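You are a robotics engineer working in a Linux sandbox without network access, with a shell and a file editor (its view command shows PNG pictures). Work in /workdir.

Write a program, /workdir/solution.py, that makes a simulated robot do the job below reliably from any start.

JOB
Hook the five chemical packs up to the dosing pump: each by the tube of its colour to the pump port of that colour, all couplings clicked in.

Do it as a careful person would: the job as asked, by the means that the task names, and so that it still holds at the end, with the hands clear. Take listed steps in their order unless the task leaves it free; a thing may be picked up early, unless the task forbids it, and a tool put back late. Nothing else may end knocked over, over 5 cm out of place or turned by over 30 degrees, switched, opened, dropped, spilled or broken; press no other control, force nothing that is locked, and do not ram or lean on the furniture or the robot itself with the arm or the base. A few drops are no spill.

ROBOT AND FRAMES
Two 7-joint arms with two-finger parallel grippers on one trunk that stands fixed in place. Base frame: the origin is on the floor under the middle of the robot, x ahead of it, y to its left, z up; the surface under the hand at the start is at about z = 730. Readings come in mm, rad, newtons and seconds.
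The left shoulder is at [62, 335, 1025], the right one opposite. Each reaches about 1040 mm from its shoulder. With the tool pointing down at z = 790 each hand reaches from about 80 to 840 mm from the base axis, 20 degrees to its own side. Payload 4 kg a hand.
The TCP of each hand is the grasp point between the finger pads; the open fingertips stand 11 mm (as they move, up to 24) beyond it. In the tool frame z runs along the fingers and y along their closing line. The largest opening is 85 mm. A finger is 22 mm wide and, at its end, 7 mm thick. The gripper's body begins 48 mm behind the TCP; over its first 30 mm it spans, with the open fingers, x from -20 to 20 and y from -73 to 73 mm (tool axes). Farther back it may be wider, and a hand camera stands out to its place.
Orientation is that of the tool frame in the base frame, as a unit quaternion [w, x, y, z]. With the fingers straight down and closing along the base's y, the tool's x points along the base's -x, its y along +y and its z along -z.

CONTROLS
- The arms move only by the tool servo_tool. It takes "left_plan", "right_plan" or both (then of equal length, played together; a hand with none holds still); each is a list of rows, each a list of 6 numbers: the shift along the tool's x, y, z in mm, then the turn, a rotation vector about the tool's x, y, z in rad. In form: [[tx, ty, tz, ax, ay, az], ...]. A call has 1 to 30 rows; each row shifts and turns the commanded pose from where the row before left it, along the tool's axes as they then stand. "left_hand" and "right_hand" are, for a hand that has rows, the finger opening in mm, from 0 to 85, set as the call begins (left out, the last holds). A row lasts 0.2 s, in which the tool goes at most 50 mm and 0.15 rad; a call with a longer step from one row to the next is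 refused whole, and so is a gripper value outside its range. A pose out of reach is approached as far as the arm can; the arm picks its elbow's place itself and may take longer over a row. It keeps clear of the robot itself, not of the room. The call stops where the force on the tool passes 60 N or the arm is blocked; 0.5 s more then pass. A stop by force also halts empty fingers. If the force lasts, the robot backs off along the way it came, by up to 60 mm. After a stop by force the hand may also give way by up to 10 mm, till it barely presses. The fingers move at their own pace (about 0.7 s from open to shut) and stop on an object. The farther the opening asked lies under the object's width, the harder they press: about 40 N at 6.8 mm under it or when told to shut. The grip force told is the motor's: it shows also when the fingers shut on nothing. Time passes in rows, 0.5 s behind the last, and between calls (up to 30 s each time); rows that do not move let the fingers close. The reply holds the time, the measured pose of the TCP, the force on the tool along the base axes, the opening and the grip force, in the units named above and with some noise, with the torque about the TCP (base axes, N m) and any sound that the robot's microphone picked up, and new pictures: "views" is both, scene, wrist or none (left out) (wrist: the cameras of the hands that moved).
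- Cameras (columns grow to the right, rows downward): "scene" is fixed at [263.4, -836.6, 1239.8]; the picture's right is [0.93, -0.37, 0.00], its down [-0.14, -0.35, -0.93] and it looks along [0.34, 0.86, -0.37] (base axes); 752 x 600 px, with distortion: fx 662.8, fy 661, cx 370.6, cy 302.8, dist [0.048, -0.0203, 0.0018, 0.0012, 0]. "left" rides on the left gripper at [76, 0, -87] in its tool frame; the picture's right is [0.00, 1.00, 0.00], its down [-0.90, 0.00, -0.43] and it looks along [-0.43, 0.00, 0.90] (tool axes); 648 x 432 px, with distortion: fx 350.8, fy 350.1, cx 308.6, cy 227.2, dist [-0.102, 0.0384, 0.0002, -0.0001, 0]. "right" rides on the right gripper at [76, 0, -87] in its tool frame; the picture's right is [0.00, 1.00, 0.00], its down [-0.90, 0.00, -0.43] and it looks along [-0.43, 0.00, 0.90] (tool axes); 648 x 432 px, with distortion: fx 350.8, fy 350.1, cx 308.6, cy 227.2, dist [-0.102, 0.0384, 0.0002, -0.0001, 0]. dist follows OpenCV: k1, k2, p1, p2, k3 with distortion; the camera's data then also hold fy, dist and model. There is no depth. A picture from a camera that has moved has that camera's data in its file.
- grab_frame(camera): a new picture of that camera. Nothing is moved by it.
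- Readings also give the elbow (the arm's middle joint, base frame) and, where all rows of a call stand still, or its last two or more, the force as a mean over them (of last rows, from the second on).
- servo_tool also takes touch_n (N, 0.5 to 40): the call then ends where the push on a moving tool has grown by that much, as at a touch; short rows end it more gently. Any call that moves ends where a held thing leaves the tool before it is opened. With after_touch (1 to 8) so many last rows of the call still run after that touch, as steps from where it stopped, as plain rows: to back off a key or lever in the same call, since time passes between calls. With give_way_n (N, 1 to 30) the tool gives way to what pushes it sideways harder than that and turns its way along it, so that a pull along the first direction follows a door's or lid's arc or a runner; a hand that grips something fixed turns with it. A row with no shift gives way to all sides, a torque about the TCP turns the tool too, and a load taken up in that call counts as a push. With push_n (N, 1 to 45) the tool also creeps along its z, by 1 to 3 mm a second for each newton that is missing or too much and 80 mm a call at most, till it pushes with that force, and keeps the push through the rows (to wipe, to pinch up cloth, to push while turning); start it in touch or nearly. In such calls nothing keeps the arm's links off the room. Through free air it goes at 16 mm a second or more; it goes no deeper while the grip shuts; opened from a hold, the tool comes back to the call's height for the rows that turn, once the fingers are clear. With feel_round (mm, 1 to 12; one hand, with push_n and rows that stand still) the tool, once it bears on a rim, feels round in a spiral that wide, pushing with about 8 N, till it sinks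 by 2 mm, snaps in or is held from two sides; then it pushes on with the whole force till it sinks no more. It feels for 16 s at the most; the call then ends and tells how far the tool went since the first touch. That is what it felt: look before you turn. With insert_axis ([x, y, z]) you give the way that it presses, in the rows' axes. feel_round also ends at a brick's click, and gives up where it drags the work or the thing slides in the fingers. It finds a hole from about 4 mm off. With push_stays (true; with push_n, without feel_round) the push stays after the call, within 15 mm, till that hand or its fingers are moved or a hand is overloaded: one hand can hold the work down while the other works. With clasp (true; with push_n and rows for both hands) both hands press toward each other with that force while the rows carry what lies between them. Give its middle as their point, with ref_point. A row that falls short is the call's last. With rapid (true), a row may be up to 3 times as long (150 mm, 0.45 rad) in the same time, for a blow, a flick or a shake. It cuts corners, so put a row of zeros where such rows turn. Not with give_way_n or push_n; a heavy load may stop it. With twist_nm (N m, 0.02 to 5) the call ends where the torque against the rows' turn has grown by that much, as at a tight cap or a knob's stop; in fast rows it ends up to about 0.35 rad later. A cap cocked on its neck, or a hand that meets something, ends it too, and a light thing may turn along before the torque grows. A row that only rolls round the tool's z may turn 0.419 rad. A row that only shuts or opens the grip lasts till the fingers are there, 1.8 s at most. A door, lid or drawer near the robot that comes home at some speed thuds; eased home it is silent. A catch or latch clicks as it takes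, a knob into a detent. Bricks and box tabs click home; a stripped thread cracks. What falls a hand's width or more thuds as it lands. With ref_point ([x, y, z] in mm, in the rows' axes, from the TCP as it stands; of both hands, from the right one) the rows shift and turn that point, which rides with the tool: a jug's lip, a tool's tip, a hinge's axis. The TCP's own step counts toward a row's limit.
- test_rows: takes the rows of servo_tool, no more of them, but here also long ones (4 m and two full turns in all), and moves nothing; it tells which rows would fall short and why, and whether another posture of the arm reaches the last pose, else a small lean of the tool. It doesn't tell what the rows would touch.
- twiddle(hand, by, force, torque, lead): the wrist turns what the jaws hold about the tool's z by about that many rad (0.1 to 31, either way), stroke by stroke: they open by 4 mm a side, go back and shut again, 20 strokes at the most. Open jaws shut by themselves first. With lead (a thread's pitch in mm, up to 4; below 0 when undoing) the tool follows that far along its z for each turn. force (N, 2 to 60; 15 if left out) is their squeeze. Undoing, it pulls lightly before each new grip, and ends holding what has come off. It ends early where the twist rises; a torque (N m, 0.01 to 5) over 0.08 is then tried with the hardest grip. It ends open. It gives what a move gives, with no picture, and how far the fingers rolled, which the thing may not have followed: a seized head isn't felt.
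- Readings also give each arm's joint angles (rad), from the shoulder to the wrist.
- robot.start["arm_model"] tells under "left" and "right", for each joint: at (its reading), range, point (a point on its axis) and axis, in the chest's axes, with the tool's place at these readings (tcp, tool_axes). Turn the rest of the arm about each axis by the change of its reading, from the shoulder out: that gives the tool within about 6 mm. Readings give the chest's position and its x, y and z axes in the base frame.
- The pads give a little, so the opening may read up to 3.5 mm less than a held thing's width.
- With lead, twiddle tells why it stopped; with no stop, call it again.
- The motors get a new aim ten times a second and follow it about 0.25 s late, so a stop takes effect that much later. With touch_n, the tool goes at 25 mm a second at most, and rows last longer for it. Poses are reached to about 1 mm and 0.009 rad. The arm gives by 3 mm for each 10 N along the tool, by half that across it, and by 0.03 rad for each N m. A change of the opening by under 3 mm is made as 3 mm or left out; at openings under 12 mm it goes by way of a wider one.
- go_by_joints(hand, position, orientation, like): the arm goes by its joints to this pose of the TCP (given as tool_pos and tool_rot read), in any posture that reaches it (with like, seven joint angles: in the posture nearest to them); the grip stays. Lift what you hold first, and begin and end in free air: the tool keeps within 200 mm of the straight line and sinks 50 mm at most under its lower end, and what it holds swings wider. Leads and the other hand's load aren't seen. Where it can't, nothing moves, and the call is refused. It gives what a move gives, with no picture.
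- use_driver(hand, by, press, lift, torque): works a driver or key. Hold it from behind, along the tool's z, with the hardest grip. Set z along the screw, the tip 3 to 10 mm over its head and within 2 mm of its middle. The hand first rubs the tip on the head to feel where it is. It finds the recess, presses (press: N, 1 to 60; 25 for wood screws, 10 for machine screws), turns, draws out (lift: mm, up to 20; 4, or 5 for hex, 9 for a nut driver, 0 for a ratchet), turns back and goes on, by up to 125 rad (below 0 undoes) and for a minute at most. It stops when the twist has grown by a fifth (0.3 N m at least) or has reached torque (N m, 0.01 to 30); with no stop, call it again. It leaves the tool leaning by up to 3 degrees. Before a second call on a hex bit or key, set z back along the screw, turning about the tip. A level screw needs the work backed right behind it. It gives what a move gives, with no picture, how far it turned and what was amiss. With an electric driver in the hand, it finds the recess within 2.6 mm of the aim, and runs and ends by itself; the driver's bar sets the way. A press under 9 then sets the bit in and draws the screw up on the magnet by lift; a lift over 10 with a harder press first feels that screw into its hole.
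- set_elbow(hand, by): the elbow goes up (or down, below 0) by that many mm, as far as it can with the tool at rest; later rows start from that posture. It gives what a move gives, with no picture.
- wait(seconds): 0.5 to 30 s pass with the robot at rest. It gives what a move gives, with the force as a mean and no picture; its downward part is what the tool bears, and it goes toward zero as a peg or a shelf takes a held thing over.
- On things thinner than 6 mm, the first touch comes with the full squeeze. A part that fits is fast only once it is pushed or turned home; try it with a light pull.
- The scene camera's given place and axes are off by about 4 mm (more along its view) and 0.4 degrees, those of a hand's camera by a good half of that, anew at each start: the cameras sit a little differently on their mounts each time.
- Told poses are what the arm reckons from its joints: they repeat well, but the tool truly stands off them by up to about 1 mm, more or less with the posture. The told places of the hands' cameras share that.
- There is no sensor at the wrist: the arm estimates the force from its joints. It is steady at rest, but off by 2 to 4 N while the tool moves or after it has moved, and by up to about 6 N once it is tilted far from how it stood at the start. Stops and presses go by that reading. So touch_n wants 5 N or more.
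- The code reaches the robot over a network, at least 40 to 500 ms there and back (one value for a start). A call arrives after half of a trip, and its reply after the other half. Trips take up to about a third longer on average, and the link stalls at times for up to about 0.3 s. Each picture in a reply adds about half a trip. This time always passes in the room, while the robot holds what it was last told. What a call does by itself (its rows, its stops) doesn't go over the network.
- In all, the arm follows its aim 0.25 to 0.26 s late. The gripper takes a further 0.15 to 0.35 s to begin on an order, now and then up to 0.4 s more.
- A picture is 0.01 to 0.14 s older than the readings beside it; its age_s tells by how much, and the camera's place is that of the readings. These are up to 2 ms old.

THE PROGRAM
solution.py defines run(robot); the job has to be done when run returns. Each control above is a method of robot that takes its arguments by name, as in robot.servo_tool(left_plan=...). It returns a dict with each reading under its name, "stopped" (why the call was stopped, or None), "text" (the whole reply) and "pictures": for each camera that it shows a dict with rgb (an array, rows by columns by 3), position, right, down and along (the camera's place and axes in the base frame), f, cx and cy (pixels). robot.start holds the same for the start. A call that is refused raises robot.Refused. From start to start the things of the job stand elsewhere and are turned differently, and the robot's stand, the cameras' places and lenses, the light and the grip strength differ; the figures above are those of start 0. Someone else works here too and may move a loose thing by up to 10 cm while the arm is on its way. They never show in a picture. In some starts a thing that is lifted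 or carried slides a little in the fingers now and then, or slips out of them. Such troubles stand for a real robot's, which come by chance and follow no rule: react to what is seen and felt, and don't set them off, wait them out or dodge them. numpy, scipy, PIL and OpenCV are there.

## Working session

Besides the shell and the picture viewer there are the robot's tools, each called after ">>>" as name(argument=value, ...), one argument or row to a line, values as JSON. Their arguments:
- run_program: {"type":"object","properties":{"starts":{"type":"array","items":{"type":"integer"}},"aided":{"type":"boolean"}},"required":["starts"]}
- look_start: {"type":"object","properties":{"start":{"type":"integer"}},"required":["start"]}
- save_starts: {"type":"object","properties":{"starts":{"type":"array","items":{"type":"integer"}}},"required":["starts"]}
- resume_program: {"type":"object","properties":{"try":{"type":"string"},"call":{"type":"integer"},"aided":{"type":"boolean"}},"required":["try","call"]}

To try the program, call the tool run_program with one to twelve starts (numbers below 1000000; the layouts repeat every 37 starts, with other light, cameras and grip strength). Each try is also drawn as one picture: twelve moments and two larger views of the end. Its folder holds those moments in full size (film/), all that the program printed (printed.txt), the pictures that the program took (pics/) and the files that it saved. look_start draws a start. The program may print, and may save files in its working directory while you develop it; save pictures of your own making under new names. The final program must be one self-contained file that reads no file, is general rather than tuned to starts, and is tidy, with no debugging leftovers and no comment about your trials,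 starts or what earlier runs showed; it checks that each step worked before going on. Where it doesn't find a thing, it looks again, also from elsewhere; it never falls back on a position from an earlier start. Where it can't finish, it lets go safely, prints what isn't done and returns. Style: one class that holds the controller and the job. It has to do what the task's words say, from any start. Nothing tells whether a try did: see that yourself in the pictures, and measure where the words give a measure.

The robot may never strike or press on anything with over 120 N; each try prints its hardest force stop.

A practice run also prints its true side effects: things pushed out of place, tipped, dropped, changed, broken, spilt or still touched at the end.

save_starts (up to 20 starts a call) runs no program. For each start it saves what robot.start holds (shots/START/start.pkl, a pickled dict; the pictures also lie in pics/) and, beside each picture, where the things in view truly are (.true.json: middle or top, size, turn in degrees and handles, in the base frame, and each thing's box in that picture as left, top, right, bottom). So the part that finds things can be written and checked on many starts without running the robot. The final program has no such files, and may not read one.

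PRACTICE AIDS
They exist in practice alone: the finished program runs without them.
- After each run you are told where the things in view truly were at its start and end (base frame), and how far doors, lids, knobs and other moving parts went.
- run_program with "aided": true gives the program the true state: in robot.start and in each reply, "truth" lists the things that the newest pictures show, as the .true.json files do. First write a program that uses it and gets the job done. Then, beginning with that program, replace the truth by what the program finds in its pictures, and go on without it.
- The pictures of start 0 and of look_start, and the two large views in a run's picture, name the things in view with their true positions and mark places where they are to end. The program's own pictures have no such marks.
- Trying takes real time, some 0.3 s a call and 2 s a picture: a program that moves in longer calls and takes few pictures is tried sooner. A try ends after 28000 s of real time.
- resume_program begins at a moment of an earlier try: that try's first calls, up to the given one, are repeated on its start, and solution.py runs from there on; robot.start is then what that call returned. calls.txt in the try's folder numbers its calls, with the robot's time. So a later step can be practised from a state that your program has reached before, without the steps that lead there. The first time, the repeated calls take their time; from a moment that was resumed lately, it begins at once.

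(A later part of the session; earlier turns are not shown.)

```bash
cd /workdir; cat dev/p2_move.py; cat dev/p9_debug.py
```

```text
    # ------------------------------------------------------------------ moving

    def servo(self, hand, rows, opening=None, **options):
        """Plays rows until they end or something stops them. Tells why it stopped, if it did."""
        if opening is not None:
            options[hand + "_hand"] = opening
        for first in range(0, len(rows), 30):
            self.state = self.robot.servo_tool(**{hand + "_plan": rows[first:first + 30]}, **options)
            self.heard += str(self.state.get("heard", ""))
            if self.state["stopped"]:
                break
        return self.state["stopped"]

    def rows(self, hand, way, step):
        """Rows that take the tool straight from pose to pose."""
        pos, axes = self.pose(hand)
        rows = []
        for goal, goal_axes in way:
            spin = Rotation.from_matrix(axes.T @ goal_axes).as_rotvec()
            count = math.ceil(max(np.linalg.norm(goal - pos) / step, np.linalg.norm(spin) / 0.12, 1))
            for _ in range(count):
                rows.append([*((goal - pos) @ axes / count).tolist(), *(spin / count).tolist()])
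                axes = axes @ Rotation.from_rotvec(spin / count).as_matrix()
            pos = goal
        return rows

    def move(self, hand, way, step=45.0, opening=None):
        """Moves through free air."""
        stop = self.servo(hand, self.rows(hand, way, step), opening)
        if stop or np.linalg.norm(self.pose(hand)[0] - way[-1][0]) > 15:
            raise Setback(stop or "the arm fell short")

    def feel(self, hand, way, force, step=2.0):
        """Moves slowly. Tells whether it met that force on the way."""
        return bool(self.servo(hand, self.rows(hand, way, step), touch_n=force))

    def set_fingers(self, hand, opening):
        self.servo(hand, [[0.0] * 6] * 4, opening)
        return self.width(hand)

    def rest(self, hand):
        """Brings an empty hand to its place beside the work."""
        place, axes = REST * (1, SIDES[hand], 1), attitude(0.0, REST_TILT)
        if np.linalg.norm(self.pose(hand)[0] - place) > 15:
            self.move(hand, [(place, axes)])
        joints = np.array(self.state[hand + "_joint angles"])
        if np.abs(joints - REST_JOINTS).max() > 0.7:
            x, y, z, w = Rotation.from_matrix(axes).as_quat().tolist()
            self.state = self.robot.go_by_joints(hand=hand, position=place.tolist(), orientation=[w, x, y, z],
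                                                 like=REST_JOINTS)

    def withdraw(self, hand):
        """Takes an empty hand back along its fingers and up, clear of the boxes."""
        pos, axes = self.pose(hand)
        if pos[2] < OVERHEAD - 10:
            pos, axes = backed((pos, axes), max(0.0, 110.0 - max(0.0, pos[2] - PORT_HEIGHT)))
            self.move(hand, [(pos, axes), (np.array([min(pos[0], self.row()[0] - 90), pos[1], OVERHEAD]), axes)], 30.0)

    @staticmethod
    def reaches(hand, *poses):
        shoulder = SHOULDER * (1, SIDES[hand], 1)
        return all(WRIST_REACH[0] < np.linalg.norm(pos - HAND_LENGTH * axes[:, 2] - shoulder) < WRIST_REACH[1]
                   for pos, axes in poses)

    def clearance(self, *poses):
        """How far the hand keeps from the boxes and the plugged couplings."""
        balls = np.vstack([pos + HAND_BALLS[:, :3] @ axes.T for pos, axes in poses])
        gaps = [np.full(len(balls), 100.0)]
        for front, yaw, (width, depth, height, knobs) in self.boxes():
            local = (balls - front) @ turn("z", yaw)
            top = TABLE + height - PORT_HEIGHT
            for low, high in (((0, -width / 2, -top), (depth, width / 2, top)), ((-knobs, -width / 2, 40), (0, width / 2, 90))):
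                gaps.append(np.linalg.norm(local - np.clip(local, low, high), axis=1))
        for key, out in itertools.product(self.plugged, (12.0, 30.0)):
            port = self.ports[key]
            gaps.append(np.linalg.norm(balls - port.pos + out * heading(port.yaw), axis=1) - 9.0)
        return (np.min(gaps, 0) - np.tile(HAND_BALLS[:, 3], len(poses))).min()


import pickle, time, traceback
np.set_printoptions(precision=1, suppress=True, linewidth=200)
class Dbg(Hookup):
    def __init__(s, r):
        super().__init__(r); s.log=[]; s.shots=[]; s.tag=''; s.n=0; s.t0=time.time()
        for name in ('servo_tool','grab_frame','go_by_joints','set_elbow','wait'):
            pass
    def say(s,*a): print(f"[{s.state['time_s']:.0f}s p{len(s.log)}]",*a)
    def look(s, hand):
        import inspect
        o=s.robot.grab_frame(camera=hand); p=o['pictures'][hand]
        s.log.append(dict(cam=hand,tag=inspect.stack()[1].function,pic={**{k:v for k,v in p.items() if k!='rgb'},'jpg':cv2.imencode('.png',p['rgb'])[1]},
            st={k:v for k,v in s.state.items() if k not in('pictures','truth','text')},truth=o.get('truth'),mount=dict(s.mount),
            ports={k:Record(**vars(v)) for k,v in s.ports.items()},plugged=set(s.plugged),
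            hold={k:(v if k!='coupling' else {a:b for a,b in vars(v).items() if a!='view'}) for k,v in vars(s.holding).items()} if s.holding else None))
        return s.read(hand,p)
    def servo(s,hand,rows,opening=None,**k):
        r=super().servo(hand,rows,opening,**k)
        F=np.array(s.state[hand+'_contact_force'])
        if (r and 'as much as was asked' not in r) or s.state.get('heard','snap')!='snap' or (np.linalg.norm(F)>7 and not k): s.say('   servo',hand,r,s.state.get('heard'),'F',F,'w',s.width(hand),s.pose(hand)[0])
        return r
    def feel(s,hand,goal,force,step=2.0):
        if force>20: s.pre=s.pose(hand)[0]
        r=super().feel(hand,goal,force,step)
        if force>20: s.post=s.pose(hand)[0]
        elif r: s.say('   touch',force,'short',s.pose(hand)[0]-goal[-1][0],'F',s.state[hand+'_contact_force'])
        return r
    def calibrate(s,hand):
        super().calibrate(hand); s.say('mount',hand,s.mount[hand][:3],np.degrees(s.mount[hand][3:])*10,len(s.ports))
    def survey(s,shift):
        L=super().survey(shift); s.say('loose',' '.join(f"{c.colour[0]}({c.centre[0]:.0f},{c.centre[1]:.0f},{math.degrees(c.yaw):.0f})" for c in L),'missing',len(s.missing())); return L
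    def advance(s,hold):
        s.say('ADV',hold.hand,hold.key,hold.kind,hold.coupling.centre,f'cost {hold.cost:.1f} real {time.time()-s.t0:.0f}s'); super().advance(hold)
    def scene(s,tag):
        o=s.robot.grab_frame(camera='scene'); p=o['pictures']['scene']
        s.shots.append(dict(cam='scene',tag=f'p{len(s.log)} '+tag,pic={'jpg':cv2.imencode('.jpg',p['rgb'])[1]},truth=o.get('truth')))
    def hang(s,landing,home):
        h=s.holding; s.say(f'  hang bend {h.bend} side {np.sign(h.spot[1]-home[1])} yaw {math.degrees(math.atan2(landing[1][1,2],landing[1][0,2])):.0f} spot',h.spot); super().hang(landing,home)
    def move(s,hand,way,*a,**k):
        import inspect
        top=inspect.stack()[1].function=='hang' and way[0] is not None and len(way)>10
        if top: s.scene('mid')
        super().move(hand,way,*a,**k)
        if top: s.scene('hang')
    def order_costs(s,loose):
        r=super().order_costs(loose); cs=list(r)
        s.say('  order',' '.join(f'{k[0]}{v:.0f}' for k,v in r.items()),'under',' '.join(f'{a[0]}<{b[0]}{s.lies_under(a,b):.1f}' for a in cs for b in cs if a!=b and s.lies_under(a,b)>0)); return r
    def push_home(s,key,a,b,f):
        hand=s.holding.hand; port=Record(**vars(s.ports[key])); s.pre=None
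        r=super().push_home(key,a,b,f); n=turn('z',port.yaw); g=s.facing(port,0)[0]
        s.say('  PUSH',(a,b,f),r,s.heard[-4:],'pre',(s.pre-g)@n,'end',(s.post-g)@n); return r
    def take(s,h):
        s.say(f'  take {h.kind} d{int(h.direct)} t{math.degrees(h.tilt):.0f} yaw{math.degrees(h.yaw):.0f} o{h.opening} cost {h.cost:.1f}',h.point)
        super().take(h); c=h.coupling
        s.say(f'  held w{s.width(h.hand)} lean {math.degrees(h.lean):.1f} pitch {math.degrees(c.pitch):.1f} score {c.score:.2f}',c.centre,h.centre)
    def find_hole(s,view,port):
        p=port.pos; r=super().find_hole(view,port); s.say('  hole',r,port.pos-p,port.pos,f'{math.degrees(port.yaw):.1f}'); return r
    def rest(s,hand):
        t=s.state['time_s']; super().rest(hand)
        if s.state['time_s']-t>7: s.say('  re-posed',hand)
def run(robot):
    import sys; real=sys.stdout; sys.stdout=open('trace.txt','w',buffering=1)
    j=Dbg(robot)
    try: j.work()
    except Exception: traceback.print_exc(file=__import__('sys').stdout)
    finally:
        j.say('END',len(j.plugged),f'real {time.time()-j.t0:.0f}s'); pickle.dump(j.log,open('log.pkl','wb')); pickle.dump(j.shots,open('shots.pkl','wb')); sys.stdout=real; print('plugged',len(j.plugged),'tried',len(j.tried),f'real {time.time()-j.t0:.0f}s')
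```

```bash
cd /workdir; sed -n 1,420p dev/p3_job.py
```

```text
    # ------------------------------------------------------------------ looking around

    def row(self):
        """The x of the boxes' fronts and the y of the pump; until they are seen, straight ahead."""
        pump = [port.pos for (_, kind), port in self.ports.items() if kind == "pump"]
        if not pump:
            return 650.0, 0.0
        return np.median([port.pos[0] for port in self.ports.values()]), np.mean(pump, 0)[1]

    def view_row(self, hand, aside, yaw, tilt, distance):
        """A picture of the ports on the hand's side of the pump."""
        face, middle = self.row()
        axes = attitude(math.radians(yaw) * SIDES[hand], math.radians(tilt))
        self.move(hand, [backed((np.array([face, middle + SIDES[hand] * aside, PORT_HEIGHT]), axes), distance)], opening=85)
        return self.look(hand)

    def calibrate(self, hand):
        """Finds how a camera sits on its mount by seeing the same ports from several sides."""
        views, sightings = [], []
        for stand in ROW_VIEWS:
            views.append(self.view_row(hand, *stand))
            sightings += [(views[-1], key, pos) for key, pos in self.find_ports(views[-1]).items()]
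        places = {key: pos[:2] for _, key, pos in sightings}

        def misses(guess):
            place = dict(zip(places, guess[6:].reshape(-1, 2)))
            errors = [project(mounted(view, guess[:6]), (*place[key], PORT_HEIGHT)) - project(view, pos)
                      for view, key, pos in sightings]
            return np.concatenate([*errors, 0.5 * guess[:6] / MOUNT_PLAY])

        self.mount[hand] = least_squares(misses, np.concatenate([np.zeros(6), *places.values()]),
                                         x_scale="jac", loss="soft_l1").x[:6]
        for key in places:
            del self.ports[key]
        for view in views:
            self.find_ports(mounted(view, self.mount[hand]))

    def open_ports(self, colour):
        """The ports of a colour that still want a coupling, from right to left."""
        keys = [key for key in self.ports if key[0] == colour and key not in self.plugged]
        return sorted(keys, key=lambda key: self.ports[key].pos[1])

    def inspect(self):
        """Looks along the row for ports that stand open."""
        for hand in SIDES:
            self.rest(OTHER[hand])
            for stand in CHECK_VIEWS:
                self.find_ports(self.view_row(hand, *stand))

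    def survey(self, shift):
        """Maps the table from above with both cameras. Gives the loose couplings."""
        face, middle = self.row()
        views = []
        for hand in sorted(SIDES, key=lambda hand: SIDES[hand] * self.pose(hand)[0][1]):
            place = np.array([face - 190 + shift[0], middle + SIDES[hand] * (240 + shift[1]), 1055])
            self.move(hand, [(place, attitude(0.0, math.radians(-3)))], opening=85)
            views.append(self.look(hand))
            self.find_ports(views[-1])
        charts = [self.chart(view) for view in views]
        self.bare = np.maximum(*(chart.bare for chart in charts))
        first = charts[0].steep * charts[0].seen > charts[1].steep * charts[1].seen
        self.tints = {colour: np.where(first, *(chart.tints[colour] for chart in charts)) for colour in HUES}
        loose = []
        for colour in HUES:
            wanted = len(self.open_ports(colour))
            if wanted:
                found = [each for view, chart in zip(views, charts) for each in self.find_couplings(view, chart, colour)]
                found = self.distinct(sorted(found, key=lambda coupling: -coupling.score - coupling.steep))
                loose += sorted(found, key=lambda coupling: -coupling.score)[:wanted]
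        return loose

    def look_closer(self, hold):
        """Finds a coupling again from just above the place to be taken, following it if it has been moved."""
        hand, coupling, point = hold.hand, hold.coupling, hold.point
        for _ in range(3):
            x = min(0.75 * point[0] + 0.25 * coupling.centre[0], self.row()[0] - 30)
            poses = [(np.array([x - back, point[1] + SIDES[hand] * aside, OVERHEAD]), attitude(0.0, REST_TILT))
                     for back, aside in ((20, 0), (30, 30), (40, 60), (50, 100))]
            self.move(hand, [next((pose for pose in poses if self.reaches(hand, pose)), poses[-1])], opening=85)
            view = self.look(hand)
            self.find_ports(view)
            found = self.find_couplings(view, self.chart(view), coupling.colour, coupling.centre)
            if not found:
                break
            before, coupling = coupling, min(found, key=lambda other: np.linalg.norm(other.centre - coupling.centre))
            point = coupling.centre
            if np.linalg.norm(coupling.centre - before.centre) < 25:
                return coupling
        raise Setback("the coupling is not where it was")

    # ------------------------------------------------------------------ choosing

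    @staticmethod
    def follow_tube(coupling):
        """Places and headings along the tube behind a coupling, 10 mm apart."""
        view, yaw = coupling.view, coupling.yaw
        point = np.r_[(coupling.centre - 25.0 * heading(yaw))[:2], TABLE + 4.5]
        trail = []
        for _ in range(18):
            yaws = yaw + np.linspace(-0.45, 0.45, 19)
            ahead = point - np.arange(4, 18, 2)[:, None] * np.array([heading(each) for each in yaws])[:, None]
            pixels = project(view, ahead)
            match = (sample(view.tints[coupling.colour], pixels) + sample(view.tinted, pixels)).mean(1) / 2
            best = (match - 0.3 * (yaws - yaw) ** 2).argmax()
            if match[best] < 0.35:
                break
            yaw = yaws[best]
            point = point - 10.0 * heading(yaw)
            trail.append((point, yaw))
        return [(point, (yaw + next_yaw) / 2) for (point, yaw), (_, next_yaw) in zip(trail, trail[1:])]

    @staticmethod
    def finger_pose(point, yaw, tilt):
        """The tool's pose with the fingertips round a point and just clear of what it lies on."""
        axes = attitude(yaw, tilt)
        tip = np.r_[point[:2], max(TABLE, point[2] - 10.0) + 1.2 + FINGER_HALF_WIDTH * math.sin(tilt)]
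        return tip - FINGER_TIP * axes[:, 2], axes

    def holds(self, hand, coupling):
        """The ways to get at a coupling, each with a cost.

        Only a tilted hold on its body can plug it in. An upright hold on its body or its tube moves it.
        """
        view, axis = coupling.view, heading(coupling.yaw, coupling.pitch)
        others = view.tinted.copy()
        paint(others, project(view, prism(coupling.centre, axis, ((-24.0, 6.0), (-13.5, 10.0), (13.5, 10.0)))), 0)
        trail = self.follow_tube(coupling)
        ways = [(kind, coupling.centre + along * axis, coupling.yaw, -along, cost + extra)
                for along, extra in ((-2.0, 0.0), (-6.0, 0.5)) for kind, cost in (("tilted", 0.0), ("upright", 3.0))]
        ways += [("tube", *trail[index], 35.0 + 10.0 * index, 4.0 + 0.1 * index) for index in range(1, len(trail))]
        knots = np.array([coupling.centre + 12.0 * axis, coupling.centre - 25.0 * axis] + [point for point, _ in trail])
        lengths = np.r_[-12.0, 25.0 + 10.0 * np.arange(len(knots) - 1)]
        steps = np.arange(-12.0, lengths[-1], 2.0)
        line = project(view, np.array([np.interp(steps, lengths, values) for values in knots.T]).T)
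        covered = ramp(sample(view.tinted - view.tints[coupling.colour], line), 0.3, 0.7)
        found = []
        for (kind, point, yaw, length, cost), flip in itertools.product(ways, (0.0, np.pi)):
            tilt, yaw = TILT * (kind == "tilted"), wrap(yaw + flip)
            if (flip and tilt) or abs(yaw) > WRIST_TURN:
                continue
            pose = self.finger_pose(point, yaw, tilt)
            swept = [backed(pose, back) for back in (0.0, 30.0, 60.0, 110.0)]
            if not self.reaches(hand, *swept) or self.clearance(*swept) < 3.0:
                continue
            width = TUBE_WIDTH if kind == "tube" else BODY_WIDTH
            burden = covered @ ramp(np.abs(steps - length), 65.0, 15.0)
            for gap, extra in ((6.5, 0.0), (4.5, 0.2), (2.8, 0.6)):
                across = np.linspace(width / 2 + 3.0, width / 2 + gap + FINGER_THICKNESS + 0.5, 8)
                spots = placed(point, yaw, patch(np.linspace(-12.0, 12.0, 9), np.r_[-across, across]))
                pixels = project(view, np.c_[spots, np.full(len(spots), TABLE + 6.0)])
                crowding = sample(others, pixels).mean() + 0.2 * (1 - sample(view.clear, pixels).mean())
                found.append(Record(hand=hand, coupling=coupling, kind=kind, point=point, yaw=yaw, tilt=tilt, pose=pose,
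                                    length=length, width=width, opening=width + 2 * gap,
                                    cost=cost + extra + 60.0 * crowding + 2.5 * burden + 0.2 * abs(yaw) + flip / 3))
        return found

    def serves(self, hand, key):
        """Whether a hand reaches a port."""
        port = self.ports[key]
        axes = attitude(port.yaw, TILT)
        return self.reaches(hand, *((port.pos + shift - FINGER_TIP * axes[:, 2], axes) for shift in ((10, 0, 0), (-90, 0, 50))))

    def best_hold(self, hand, coupling, key):
        """The cheapest hold, counting against each how often its kind has been tried here."""
        holds, serves = self.holds(hand, coupling), self.serves(hand, key)
        for hold in holds:
            hold.key, hold.direct = key, hold.kind == "tilted" and serves
            hold.cost += (0.0 if serves else 3.0) + sum(
                2.5 for old in self.tried if (old.kind, old.coupling.colour) == (hold.kind, coupling.colour)
                and np.linalg.norm(old.coupling.centre - coupling.centre) < 30)
        return min(holds, key=lambda hold: hold.cost, default=None)

    def lies_under(self, lower, upper):
        """How surely one tube passes under another: it shows as a thin line before and behind it."""
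        thin = cv2.morphologyEx(self.tints[lower], cv2.MORPH_TOPHAT, np.ones((9, 9)))
        lower_near, upper_near, bare = (cv2.blur(layer, (21, 21)) for layer in (thin, self.tints[upper], self.bare))
        spots = self.grid[(self.tints[upper] > 0.4) & (lower_near > 0.02) & (upper_near > 0.06) & (bare > 0.4)]
        if not len(spots):
            return 0.0
        bridged = []
        for yaw, gap in itertools.product(np.arange(24) * np.pi / 24, (4, 8, 14, 22)):
            line = cells(placed(spots, yaw, patch(range(-gap - 10, gap + 11, 2), (0,))))
            own, other = sample(thin, line), sample(self.tints[upper], line)
            bridged.append(own[:, [0, 2, 4, -5, -3, -1]].min(1) * ((own + other)[:, 5:-5].mean(1) > 0.55))
        return min(math.sqrt(ramp(np.max(bridged, 0), 0.3, 0.6).sum() / 10.0), 2.0)

    def burial(self, colour, couplings):
        """How much the tube of a colour is likely to cover some couplings once it hangs from both its ports."""
        ends = [port.pos for key, port in self.ports.items() if key[0] == colour]
        share = np.linspace(0.0, 1.0, 41)[:, None]
        sag = np.interp(abs(share - 0.5), (0.0, 0.1, 0.47, 0.5), (215.0, 200.0, 70.0, 30.0))
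        loop = ends[0] + share * (ends[-1] - ends[0]) - sag * (1, 0, 0)
        gaps = [np.linalg.norm((loop - each.centre + back * heading(each.yaw))[:, :2], axis=1).min()
                for each in couplings for back in (10.0, 90.0)]
        return float(np.exp(-(np.array(gaps) / 45.0) ** 2) @ np.tile((0.7, 0.3), len(couplings)))

    def order_costs(self, loose):
        """For each tube, the least harm to the others from here on if it is the next one."""
        tubes = {colour: [each for each in loose if each.colour == colour] for colour in HUES}
        tubes = {colour: ends for colour, ends in tubes.items() if ends}
        harm = {(first, later): 3.0 * self.burial(first, tubes[later]) + 8.0 * self.lies_under(first, later)
                for first, later in itertools.permutations(tubes, 2)}
        costs = {}
        for order in itertools.permutations(tubes):
            total = sum(harm[pair] for pair in itertools.combinations(order, 2))
            costs[order[0]] = min(total, costs.get(order[0], np.inf))
        return costs

    def choose(self, loose):
        """The next hold: on a free coupling, sparing the other tubes, and with its own tube's bend."""
        order = self.order_costs(loose) if loose else {}
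        choices = []
        for coupling, hand in itertools.product(loose, SIDES):
            keys = self.open_ports(coupling.colour)
            mates = [other for other in loose if other.colour == coupling.colour and other is not coupling]
            leftmost = any((coupling.centre - mate.centre) @ heading(coupling.yaw + np.pi / 2) > 0 for mate in mates)
            twist = {key: 1.0 * (bool(mates) and key != keys[leftmost]) for key in keys}
            key = min(keys, key=lambda key: twist[key] + 3.0 * (not self.serves(hand, key)))
            hold = self.best_hold(hand, coupling, key)
            if hold:
                hold.bend = (-1.0 if leftmost else 1.0) * bool(mates)
                cost = hold.cost + twist[key] + (8.0 + order[coupling.colour] - min(order.values()) if len(keys) > 1 else 0.0)
                cost += sum(1.5 for old in self.tried[-4:] if old.coupling.colour == coupling.colour)
                choices.append((cost - 0.001 * SIDES[hand] * (self.ports[key].pos[1] + coupling.centre[1]), hold))
        if not choices:
            raise Setback("no loose coupling is in sight and in reach")
        return min(choices, key=lambda choice: choice[0])[1]

    def spots(self, key, spread, near):
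        """Places where a coupling could lie and be taken to its port, the barest and nearest first."""
        free = cv2.GaussianBlur(np.maximum(self.bare, self.tints[key[0]]), (0, 0), spread / CELL)
        face, middle = self.row()
        spots = np.array([(face - back, middle + aside, LYING) for back in range(90, 280, 10) for aside in range(-360, 430, 10)])
        costs = -spread * 1.6 * sample(free, cells(spots)) + 0.006 * np.linalg.norm(spots - near, axis=1)
        takers = [hand for hand in SIDES if self.serves(hand, key)]
        for spot in spots[costs.argsort()]:
            pos, axes = self.finger_pose(spot, 0.0, TILT)
            poses = [backed((pos + (10, aside, 0), axes), distance) for aside in (-40, 40) for distance in (0, 110)]
            if any(self.reaches(hand, *poses) for hand in takers):
                yield spot

    def free_spot(self, hold):
        """The pose in which to lay a held coupling on bare table."""
        coupling = hold.coupling
        anchors = [self.ports[other].pos for other in self.plugged if other[0] == coupling.colour]
        yaw = np.clip(hold.yaw - coupling.yaw, -WRIST_TURN, WRIST_TURN)
        lead = turn("z", yaw - hold.yaw) @ (hold.point - coupling.centre)
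        for spot in self.spots(hold.key, 20.0, (coupling.centre + self.ports[hold.key].pos) / 2):
            pose = self.finger_pose((spot + lead) * (1, 1, 0), yaw, hold.tilt)
            if (np.linalg.norm(spot - coupling.centre) > 45.0 and self.reaches(hold.hand, pose, backed(pose, 110.0))
                    and self.clearance(pose) > 15.0 and all(np.linalg.norm(spot - anchor) < TUBE_SPAN for anchor in anchors)):
                return pose
        raise Setback("there is no free place on the table")

    def aloft(self, hold, place):
        """A pose from which the held tube hangs with its free end over a place, if one is in reach."""
        for yaw, tilt in np.radians(HANG_ATTITUDES):
            yaw *= -SIDES[hold.hand]
            lag = HANG_LAG * math.cos(tilt - hold.tilt) * heading(yaw) - HANG_BOW * hold.bend * heading(yaw + np.pi / 2)
            pose = (place + lag) * (1, 1, 0) + (HANG_HEIGHT - hold.length) * UP, attitude(yaw, tilt)
            if self.reaches(hold.hand, pose):
                return pose
        return None

    def landing(self, hold, home):
        """The pose from which to let the free end of a tube down, given where its held end is to go."""
        key = next(key for key in self.open_ports(hold.key[0]) if key != hold.key)
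        port = self.ports[key]
        side = np.sign(port.pos[1] - self.ports[hold.key].pos[1])
        for spot in self.spots(key, 28.0, port.pos - (130.0, 40.0 * side, 0.0)):
            pose = self.aloft(hold, spot)
            if pose and side * (spot - home)[1] > 70.0 and np.linalg.norm(spot - home) < TUBE_SPAN - 50.0:
                hold.spot = spot
                return pose
        raise Setback("there is no place for the tube's other end")

    # ------------------------------------------------------------------ handling

    def reach_down(self, hand, pose, leeway):
        """Lowers the open fingers to a pose, or to just above what stops them within some leeway."""
        self.move(hand, [backed(pose, 24.0)], 15.0)
        if self.feel(hand, [pose], 6.0, 4.0):
            pos, axes = self.pose(hand)
            if pos[2] - pose[0][2] > leeway:
                raise Setback("something is under the fingers")
            self.move(hand, [(pos + 1.0 * UP, axes)])

    def take(self, hold):
        """Closes the fingers on a coupling or its tube, and notes how the coupling lies in the hand."""
        hand, coupling, pose = hold.hand, hold.coupling, hold.pose
        self.move(hand, [backed(pose, 110.0), backed(pose, 40.0)], 30.0, hold.opening)
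        if hold.tilt:
            coupling = self.fit_closely([coupling.view, self.look(hand)], coupling)
            hold.point, hold.yaw = coupling.centre - hold.length * heading(coupling.yaw, coupling.pitch), coupling.yaw
            pose = self.finger_pose(hold.point, hold.yaw, np.clip(TILT + coupling.pitch, *TILT_RANGE))
        self.reach_down(hand, pose, 7.0 if hold.width == BODY_WIDTH else 3.0)
        self.holding, hold.coupling = hold, coupling
        self.set_fingers(hand, 0.0)
        self.check_grip()
        pos, axes = self.pose(hand)
        hold.centre = (coupling.centre - pos) @ axes * (1, 0, 1)
        hold.lean = math.asin(-axes[2, 0]) - coupling.pitch
        view = self.look(hand)
        between = pos + patch(range(-10, 15, 2), (-0.4 * hold.width, 0, 0.4 * hold.width)) @ axes.T[:2] + 19.0 * axes[:, 2]
        if sample(view.tinted - view.tints[coupling.colour], project(view, between)).mean() > 0.15:
            raise Setback("another tube is between the fingers")

    def check_grip(self):
        hold = self.holding
        if not -3.5 < self.width(hold.hand) - hold.width < 1.5:
            raise Setback("the fingers do not hold what they should")

    def lift(self):
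        """The way up from the table or a port to the lane in front of the boxes."""
        hold = self.holding
        pos, axes = self.pose(hold.hand)
        way = []
        if hold.kind == "tube" and pos[2] < PORT_HEIGHT:
            pos = pos + 15.0 * UP + 40.0 * unit((hold.point - hold.coupling.centre) * (1, 1, 0))
            way.append((pos, axes))
        pos = backed((pos, axes), max(0.0, CARRY_HEIGHT - pos[2]) / -axes[2, 2])[0]
        return way + [(pos, axes), (self.in_lane(pos, pos[2]), axes)]

    def in_lane(self, pos, height):
        return np.array([min(pos[0], self.row()[0] - 100.0, self.ports[self.holding.key].pos[0] - 100.0), pos[1], height])

    def hang(self, landing, home):
        """Lifts a loose tube clear of the others, lets its free end down and lays it in a bow toward a place."""
        hold = self.holding
        hand, way = hold.hand, self.lift()
        top = self.aloft(hold, way[-1][0] - (HANG_LAG, 0.0, 0.0)) or landing
        if self.feel(hand, way + [blend(way[-1], top, 0.5)], 8.0, 10.0):
            raise Setback("the tube is caught")
        self.move(hand, [top, landing, *[landing] * 10], 25.0)
        self.check_grip()
        start, end = (landing[0] - HANG_CLEAR * UP, landing[1]), (self.in_lane(home, CARRY_HEIGHT), attitude(0.0, hold.tilt))
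        way = [start]
        for share in np.linspace(0.125, 1.0, 8):
            pos = start[0] + (end[0] - start[0]) * (share, share ** 2, share) - (400.0 * share * (1 - share), 0.0, 0.0)
            poses = [(pos, blend(start, end, min(1.0, pace * share))[1]) for pace in (1.4, 1.0, 0.6)]
            way.append(next((pose for pose in poses if self.reaches(hand, pose)), poses[1]))
        self.move(hand, way, 18.0)
        self.check_grip()

    def carry(self, goal):
        """Lifts what the hand holds and brings it over the other tubes to a pose."""
        hold, way = self.holding, self.lift()
        start = way[-1][0]
        end = self.in_lane(goal[0], start[2])
        arc = (start + end) / 2 + min(120.0, 0.5 * abs(end[1] - start[1])) * UP, attitude(0.0, hold.tilt)
        if abs(end[1] - start[1]) > 100.0 and self.reaches(hold.hand, arc):
            way.append(arc)
        self.move(hold.hand, way + [(end, goal[1]), goal], 25.0)
        self.check_grip()

    def lay_down(self, pose):
        hand = self.holding.hand
        self.carry(backed(pose, 35.0))
        self.feel(hand, [pose], 6.0, 4.0)
        self.let_go()

    def let_go(self):
        hold, self.holding = self.holding, None
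        self.set_fingers(hold.hand, max(hold.width, self.width(hold.hand)) + 11.0)
        self.withdraw(hold.hand)

    def facing(self, port, gap, aside=0.0, above=0.0):
        """The tool's pose that points the held coupling at a port, with its body a gap away from it."""
        axes = attitude(port.yaw, self.holding.lean)
        centre = port.pos + turn("z", port.yaw) @ (-NOSE - gap, aside, above)
        return centre - axes @ self.holding.centre, axes

    def line_up(self, key):
        """Carries the held coupling to a port and sights the port, first from beside it and then between the fingers."""
        hand = self.holding.hand
        side = math.copysign(1.0, self.pose(hand)[0][1] - self.ports[key].pos[1])
        for gap, aside, above in PORT_VIEWS:
            pose = self.facing(self.ports[key], gap, side * aside, above)
            if self.reaches(hand, pose):
                self.carry(pose)
                if key in self.find_ports(self.look(hand)):
                    break
        else:
            raise Setback("the port is not to be seen")
        port = self.ports[key]
        self.move(hand, [self.facing(port, 56.0, 0.0, 40.0), self.facing(port, 56.0), self.facing(port, 38.0)], 15.0)
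        self.check_grip()
        self.find_hole(self.look(hand), port)

    def push_home(self, key, aside, above, force):
        """Pushes the held coupling at its port. Tells whether it is fast there; if not, it is drawn back."""
        hand, port = self.holding.hand, self.ports[key]
        for gap in (25.0, 15.0):
            self.move(hand, [self.facing(port, gap, aside, above)], 5.0)
        clicks = self.heard.count("snap")
        self.feel(hand, [self.facing(port, -40.0, aside, above)], force)
        pos, axes = self.pose(hand)
        gap = (port.pos - pos - axes @ self.holding.centre) @ heading(port.yaw) - NOSE
        self.note_port(key, port.pos - min(gap, 0.0) * heading(port.yaw), port.yaw, 0.0)
        return self.heard.count("snap") > clicks or self.feel(hand, [(pos - 30.0 * heading(port.yaw), axes)], 15.0, 4.0)

    def plug(self, key):
        for push in PUSHES:
            self.line_up(key)
            if self.push_home(key, *push):
                self.plugged.add(key)
                self.let_go()
                return
        raise Setback("the coupling does not go in")

    # ------------------------------------------------------------------ the job

    def advance(self, plan):
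        """Plugs one coupling in, or lays it down in a better place."""
        hand, hold = plan.hand, plan
        self.rest(OTHER[hand])
        try:
            hold = self.best_hold(hand, self.look_closer(plan), plan.key) or plan
            if hold.cost > plan.cost + 6.0 or hold is plan:
```

```bash
cd /workdir; sed -n 420,900p dev/p3_job.py
```

```text
            if hold.cost > plan.cost + 6.0 or hold is plan:
                raise Setback("the coupling is harder to get at than it seemed")
            hold.bend = plan.bend
            spot = None if hold.direct else self.free_spot(hold)
            home = spot[0] if spot else self.ports[hold.key].pos - (60.0, 0.0, 0.0)
            landing = self.landing(hold, home) if len(self.open_ports(hold.key[0])) > 1 else None
            self.take(hold)
            if landing:
                self.hang(landing, home)
            if spot:
                self.lay_down(spot)
            else:
                self.plug(hold.key)
        except Setback:
            self.tried.append(hold)
            self.recover(hand)
            raise

    def recover(self, hand):
        """Lays down whatever the hand still holds and takes it clear."""
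        hold = self.holding
        if hold and self.pose(hand)[0][2] > PORT_HEIGHT and self.width(hand) > 2.0:
            try:
                self.lay_down(self.free_spot(hold))
            except Setback:
                self.feel(hand, [(self.pose(hand)[0] * (1, 1, 0) + (TABLE + 30.0) * UP, attitude(0.0, hold.tilt))], 6.0, 5.0)
        if self.holding:
            self.let_go()
        self.withdraw(hand)

    def missing(self):
        return [key for key in itertools.product(HUES, BOXES) if key not in self.plugged]

    def work(self):
        for hand in SIDES:
            self.find_ports(self.read(hand, self.state["pictures"][hand]))
        for hand in SIDES:
            self.rest(hand)
        for hand in SIDES:
            self.calibrate(hand)
            self.rest(hand)
        setbacks = 0
        for _ in range(MOST_STEPS):
            try:
                if not self.missing() or "pop" in self.heard:
                    self.heard = ""
                    self.inspect()
                if not self.missing():
                    break
                self.advance(self.choose(self.survey(SURVEY_SHIFTS[setbacks % len(SURVEY_SHIFTS)])))
                setbacks = 0
            except Setback as setback:
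                print("Trying again:", setback)
                setbacks += 1
                if setbacks > 8:
                    break
        for hand in sorted(SIDES, key=lambda hand: SIDES[hand] * self.pose(hand)[0][1]):
            self.rest(hand)
        for colour, kind in self.missing():
            print(f"Not done: the {colour} tube is not plugged into the {kind}.")


def run(robot):
    Hookup(robot).work()
```

```bash
cd /workdir; cat dev/tr.sh; cat dev/top.py; cat dev/kin.py; cat dev/t5.py; cat dev/t3.py; nproc; free -g
```

```text
#!/bin/bash
# compact trace
grep -v -e " loose " -e " order " -e 're-posed' runs/$1/trace.txt | sed -E 's/ +/ /g; s/real [0-9]+s//; s/\[ /[/g; s/ \]/]/g; s/stopped in row [0-9]+ \([a-z]+ hand\)://; s/; the commanded pose[^F]*//; s/[\x27(),]//g' | awk '/ADV/{printf "\n%s",$0;next}{sub(/^\[[0-9]+s p[0-9]+\]/,"");printf " |%s",$0}' | sed -E 's/ \| hole True [^|]*//g; s/ \| held (w[0-9.]+) lean ([0-9.-]+) pitch ([0-9.-]+)[^|]*/ \1 p\3 /g; s/ pre \[[^]]*\]//g; s/(cost [0-9.]+) \[[^]]*\]/\1/g; s/Trying again/FAIL/g; s/ F \[[^]]*\]//g; s/ short//g; s/([0-9]{2,3})\.[0-9]?([] ])/\1\2/g; s/ \| +/|/g; s/\|between [0-9.]+ 0.0[0-9]*//g; s/ t(24|0) yaw/ y/g; s/ADV //; s/True snap end.*\]$/ok/; s/cost /c/g; s/ 73[78]\]/]/; s/right/R/; s/left/L/'
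echo
# top-down mosaics of survey pairs: top.py run "[first index of pairs]" cols scale
import sys; sys.path.insert(0,'/workdir/dev')
from t3 import *; from mont import mont
L=load(sys.argv[1]); ims=[]
gx,gy=np.mgrid[0:400:1.5,0:960:1.5]
for i in eval(sys.argv[2]):
    j=setup(L[i]); f,m=setup(L[11]).row(); G=np.dstack([f+25-gx,m+500-gy,gx*0+735]); out=None
    for e in (L[i],L[i+1]):
        v=view(j,e); px=project(v,G).astype(np.float32); im=cv2.remap(cv2.imdecode(e['pic']['jpg'],1)[:,:,::-1].copy(),px,None,cv2.INTER_LINEAR)
        w=-unit(G-v.pos)[...,2]*(0.3+sample(v.clear,px))
        if out is None: out,W=im,w
        else: out=np.where((w>W)[...,None],im,out)
    out=np.ascontiguousarray(out); cv2.putText(out,f"p{i+2} {L[i]['st']['time_s']:.0f}s",(3,260),0,0.5,(255,0,255),2); ims.append(out)
mont(ims,int(sys.argv[3]),'/workdir/v/a.png',float(sys.argv[4]))
import sys; sys.path.insert(0,'/workdir/dev')
from base import *
def fk(m,q):
    R=np.eye(3);t=np.zeros(3);ax=[];pts=[]
    for i in range(7):
        a=np.array(m['axis'][i]);p=np.array(m['point'][i]); ax.append(R@a); pts.append(R@p+t)
        Q=Rot.from_rotvec(a/np.linalg.norm(a)*(q[i]-m['at'][i])).as_matrix()
        t=R@(p-Q@p)+t; R=R@Q
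    return R@np.array(m['tcp'])+t,R@np.array(m['tool_axes']).T,ax,pts
if __name__=='__main__':
    d=pickle.load(open('/workdir/shots/3/start.pkl','rb'))
    np.set_printoptions(precision=2,suppress=True)
    for h in ('right','left'):
        p,R,ax,pts=fk(d['arm_model'][h],np.zeros(7)); print(h,p,R.tolist()); print(np.c_[np.array(ax),np.array(pts)])
def Rz(a): return np.array([[math.cos(a),-math.sin(a),0],[math.sin(a),math.cos(a),0],[0,0,1]])
def Ry(a): return np.array([[math.cos(a),0,math.sin(a)],[0,1,0],[-math.sin(a),0,math.cos(a)]])
wrap=lambda a:(np.asarray(a)+np.pi)%(2*np.pi)-np.pi
def ik(side,p,R,sw,flip):
    S=np.array([60,335*side,1024.8]); L1,L2,L3=420.8,314.3,309.5
    W=p-L3*R[:,2]; d=np.linalg.norm(W-S)
    if d>L1+L2-1: return None
    u=(W-S)/d; up=np.array([0,0,1.])-u*u[2]; up/=np.linalg.norm(up); out=np.cross(up,u)*side
    a=(L1*L1-L2*L2+d*d)/(2*d); E=S+u*a+math.sqrt(L1*L1-a*a)*(up*math.cos(sw)+out*math.sin(sw))
    e=(E-S)/L1; f=(W-E)/L2
    a1=math.atan2(e[1],e[0]); q2=math.acos(e[2]); A=Rz(a1)@Ry(q2); g=A.T@f
    a3=math.atan2(g[1],g[0]); q4=math.acos(g[2]); A=A@Rz(a3)@Ry(q4)
    M=A.T@R@np.diag([-1,-1,1.]); a5=math.atan2(M[1,2],M[0,2]); q6=math.acos(M[2,2]); a7=math.atan2(M[2,1],-M[2,0])
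    if flip: a5+=np.pi;q6=-q6;a7+=np.pi
    return wrap([-side*a1,q2,side*a3,q4,side*a5,q6,side*a7]),E,d
LIM=np.array([3.054,2.199,3.054,2.53,3.054,2.042,3.054])
import sys; sys.path.insert(0,'/workdir/dev')
from kin import ik
from t3 import *
np.set_printoptions(precision=1,suppress=True,linewidth=200)
S=np.array([60,335,1025.]); E0=S+(0,0,421)
def lofty(pos,k):
    b=math.atan2(pos[1]-335,pos[0]-60); yaw=k*b
    best=min(np.radians(range(6,78,2)),key=lambda t:(lambda w:max(0,np.linalg.norm(w-S)-660)+max(0,360-np.linalg.norm(w-E0))+0.3*abs(math.degrees(t)-24))(pos-309.5*attitude(yaw,t)[:,2]))
    return yaw,best
for pos in [(450,335,1325),(560,335,1325),(700,335,1325),(450,100,1325),(600,100,1325),(700,100,1325),(500,-100,1325),(650,-150,1325),(600,500,1325),(400,335,1100),(400,100,1100),(400,-100,1100),(550,-100,1100)]:
    pos=np.array(pos,float); out=''
    for k in (0,0.6):
        yaw,t=lofty(pos,k); R=attitude(yaw,t); w=pos-309.5*R[:,2]
        out+=f' | y{math.degrees(yaw):.0f} t{math.degrees(t):.0f} d{np.linalg.norm(w-S):.0f} e{np.linalg.norm(w-E0):.0f}'
        for sw in (15,40):
            r=ik(1,pos,R,math.radians(sw),True); out+=' '+(str(r[0][[0,1,2,4,5]]) if r else 'x')
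    print(pos.astype(int),out)
# observed swivel
for run in ('017_start3','017_start0'):
    L=load(run); o=[]
    for e in L:
        h=e['cam']; sd=SIDES[h]; j=setup(e); p,R=j.pose(h); W=p-309.5*R[:,2]; Sh=S*(1,sd,1); u=unit(W-Sh); up=unit(UP-u*u[2]); ou=np.cross(up,u)*sd; E=np.array(e['st'][h+'_elbow'])-Sh
        o.append(f"{e['tag'][:2]}{math.degrees(math.atan2(E@ou,E@up)):.0f}")
    print(' '.join(o[:70]))
import sys,pickle,time; sys.path.insert(0,'/workdir')
from solution import *
def load(run): return pickle.load(open(f'/workdir/runs/{run}/log.pkl','rb'))
def setup(e):
    j=Dbg(Record(start=e['st'])); j.mount=e['mount']; j.ports={k:Record(**vars(v)) for k,v in e['ports'].items()}; j.plugged=set(e['plugged']); return j
def view(j,e):
    j.state=e['st']; return j.read(e['cam'],{**e['pic'],'rgb':cv2.imdecode(e['pic']['jpg'],1)})
def survey(L,i):
    j=setup(L[i]); q=[L[i],L[i+1]]; j.move=lambda *a,**k:None; j.look=lambda h:view(j,q.pop(0))
    return j,j.survey((0,0))
if __name__=='__main__':
    L=load(sys.argv[1])
    for i in eval(sys.argv[2]):
        t=time.time(); j,loose=survey(L,i); t1=time.time(); h=j.choose(loose); t2=time.time()
        print({k:round(v,2) for k,v in j.order_costs(loose).items()},h.hand,h.key,h.kind,h.point,round(h.cost,1),f'{t1-t:.1f}s {t2-t1:.1f}s')
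2
               total        used        free      shared  buff/cache   available
Mem:               3           0           2           0           0           3
Swap:              0           0           0
```

```bash
cd /workdir; dev/tr.sh 017_start4; python3 dev/top.py 017_start9 "[12]" 1 1.0 >/dev/null 2>&1; ls runs/017_start9; ls shots | head -50
```

```text
|mount L [-0.3 -1.2 -3.2] [-1.4 -0.2 -0.5] 9|mount R [0.9 -2.1 2.6] [-1.3 0.3 0.1] 10
[80s p12] R purple pack tilted [637 -301] c0.1 |take tilted d1 y-30 o28 c0.1 w14 p1.9|hang bend 1.0 side 1.0 yaw 0 spot [630 -373 737]| PUSH 0 0 28 ok
[159s p19] R purple pump tilted [648 -343] c0.1 |take tilted d1 y24 o28 c0.1 w14 p1.3|PUSH 0 0 28 ok
[203s p26] R blue pack tilted [643 53] c0.1  |FAIL: the arm fell
[220s p28] L blue pump tilted [622 111] c0.1 |take tilted d0 y34 o28 c3.1 w14 p1.9|hang bend -1.0 side -1.0 yaw -15 spot [494 -174 737]
[298s p33] R red pump tilted [609 -86] c0.2 |take tilted d1 y50 o28 c0.2 w15 p6.1|hang bend 1.0 side 1.0 yaw 15 spot [553 155 737]| PUSH 0 0 28 ok
[379s p40] L red pack tilted [584 104] c0.3 |take tilted d1 y88 o28 c0.3 w14 p0.7|PUSH 0 0 28 ok
[424s p47] R yellow pump tilted [572 -311] c0.3 |take tilted d1 y14 o28 c0.4 w14 p2.1|hang bend 1.0 side 1.0 yaw 15 spot [497 146 737]|touch 8.0 [8.7 5.7 -185] |FAIL: the tube is caught
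[465s p52] R yellow pump tilted [646 -231] c0.4 |take tilted d1 y16 o20 c1.2 w14 p2.6|hang bend 1.0 side 1.0 yaw 15 spot [497 146 737]| PUSH 0 0 28 ok
[545s p59] L yellow pack tilted [517 114] c0.3 |take tilted d1 y76 o28 c0.3 w14 p1.0|PUSH 0 0 28 ok
[589s p66] R blue pack tilted [492 -199] c0.2 |take tilted d1 y-61 o28 c0.2 w14 p1.2|hang bend 1.0 side 1.0 yaw 0 spot [607 -133 737]| PUSH 0 0 28 ok
[664s p73] R blue pump tilted [603 -138] c0.1 |take tilted d1 y43 o28 c0.2 w14 p1.9|PUSH 0 0 28 ok
[707s p80] L green pack tube [688 256] c4.5 |take tilted d1 y-29 o28 c0.6|servo left None None w 15 [675 264 760] w15 p1.8|hang bend -1.0 side -1.0 yaw -30 spot [617 -203 737]| PUSH 0 0 28 ok
[785s p87] R green pump tilted [618 -248] c0.2 |take tilted d1 y-63 o28 c0.2 w15 p-10|PUSH 0 0 28 True snap end [-0.4 -0.6 1.1]|END 10 
calls.txt
film
film.png
log.pkl
pics
printed.txt
shots.pkl
solution.py
trace.txt
0
1
10
11
12
13
14
15
16
17
18
19
2
20
21
22
23
24
25
26
27
28
29
3
30
31
32
33
34
35
36
4
5
6
7
8
9
```

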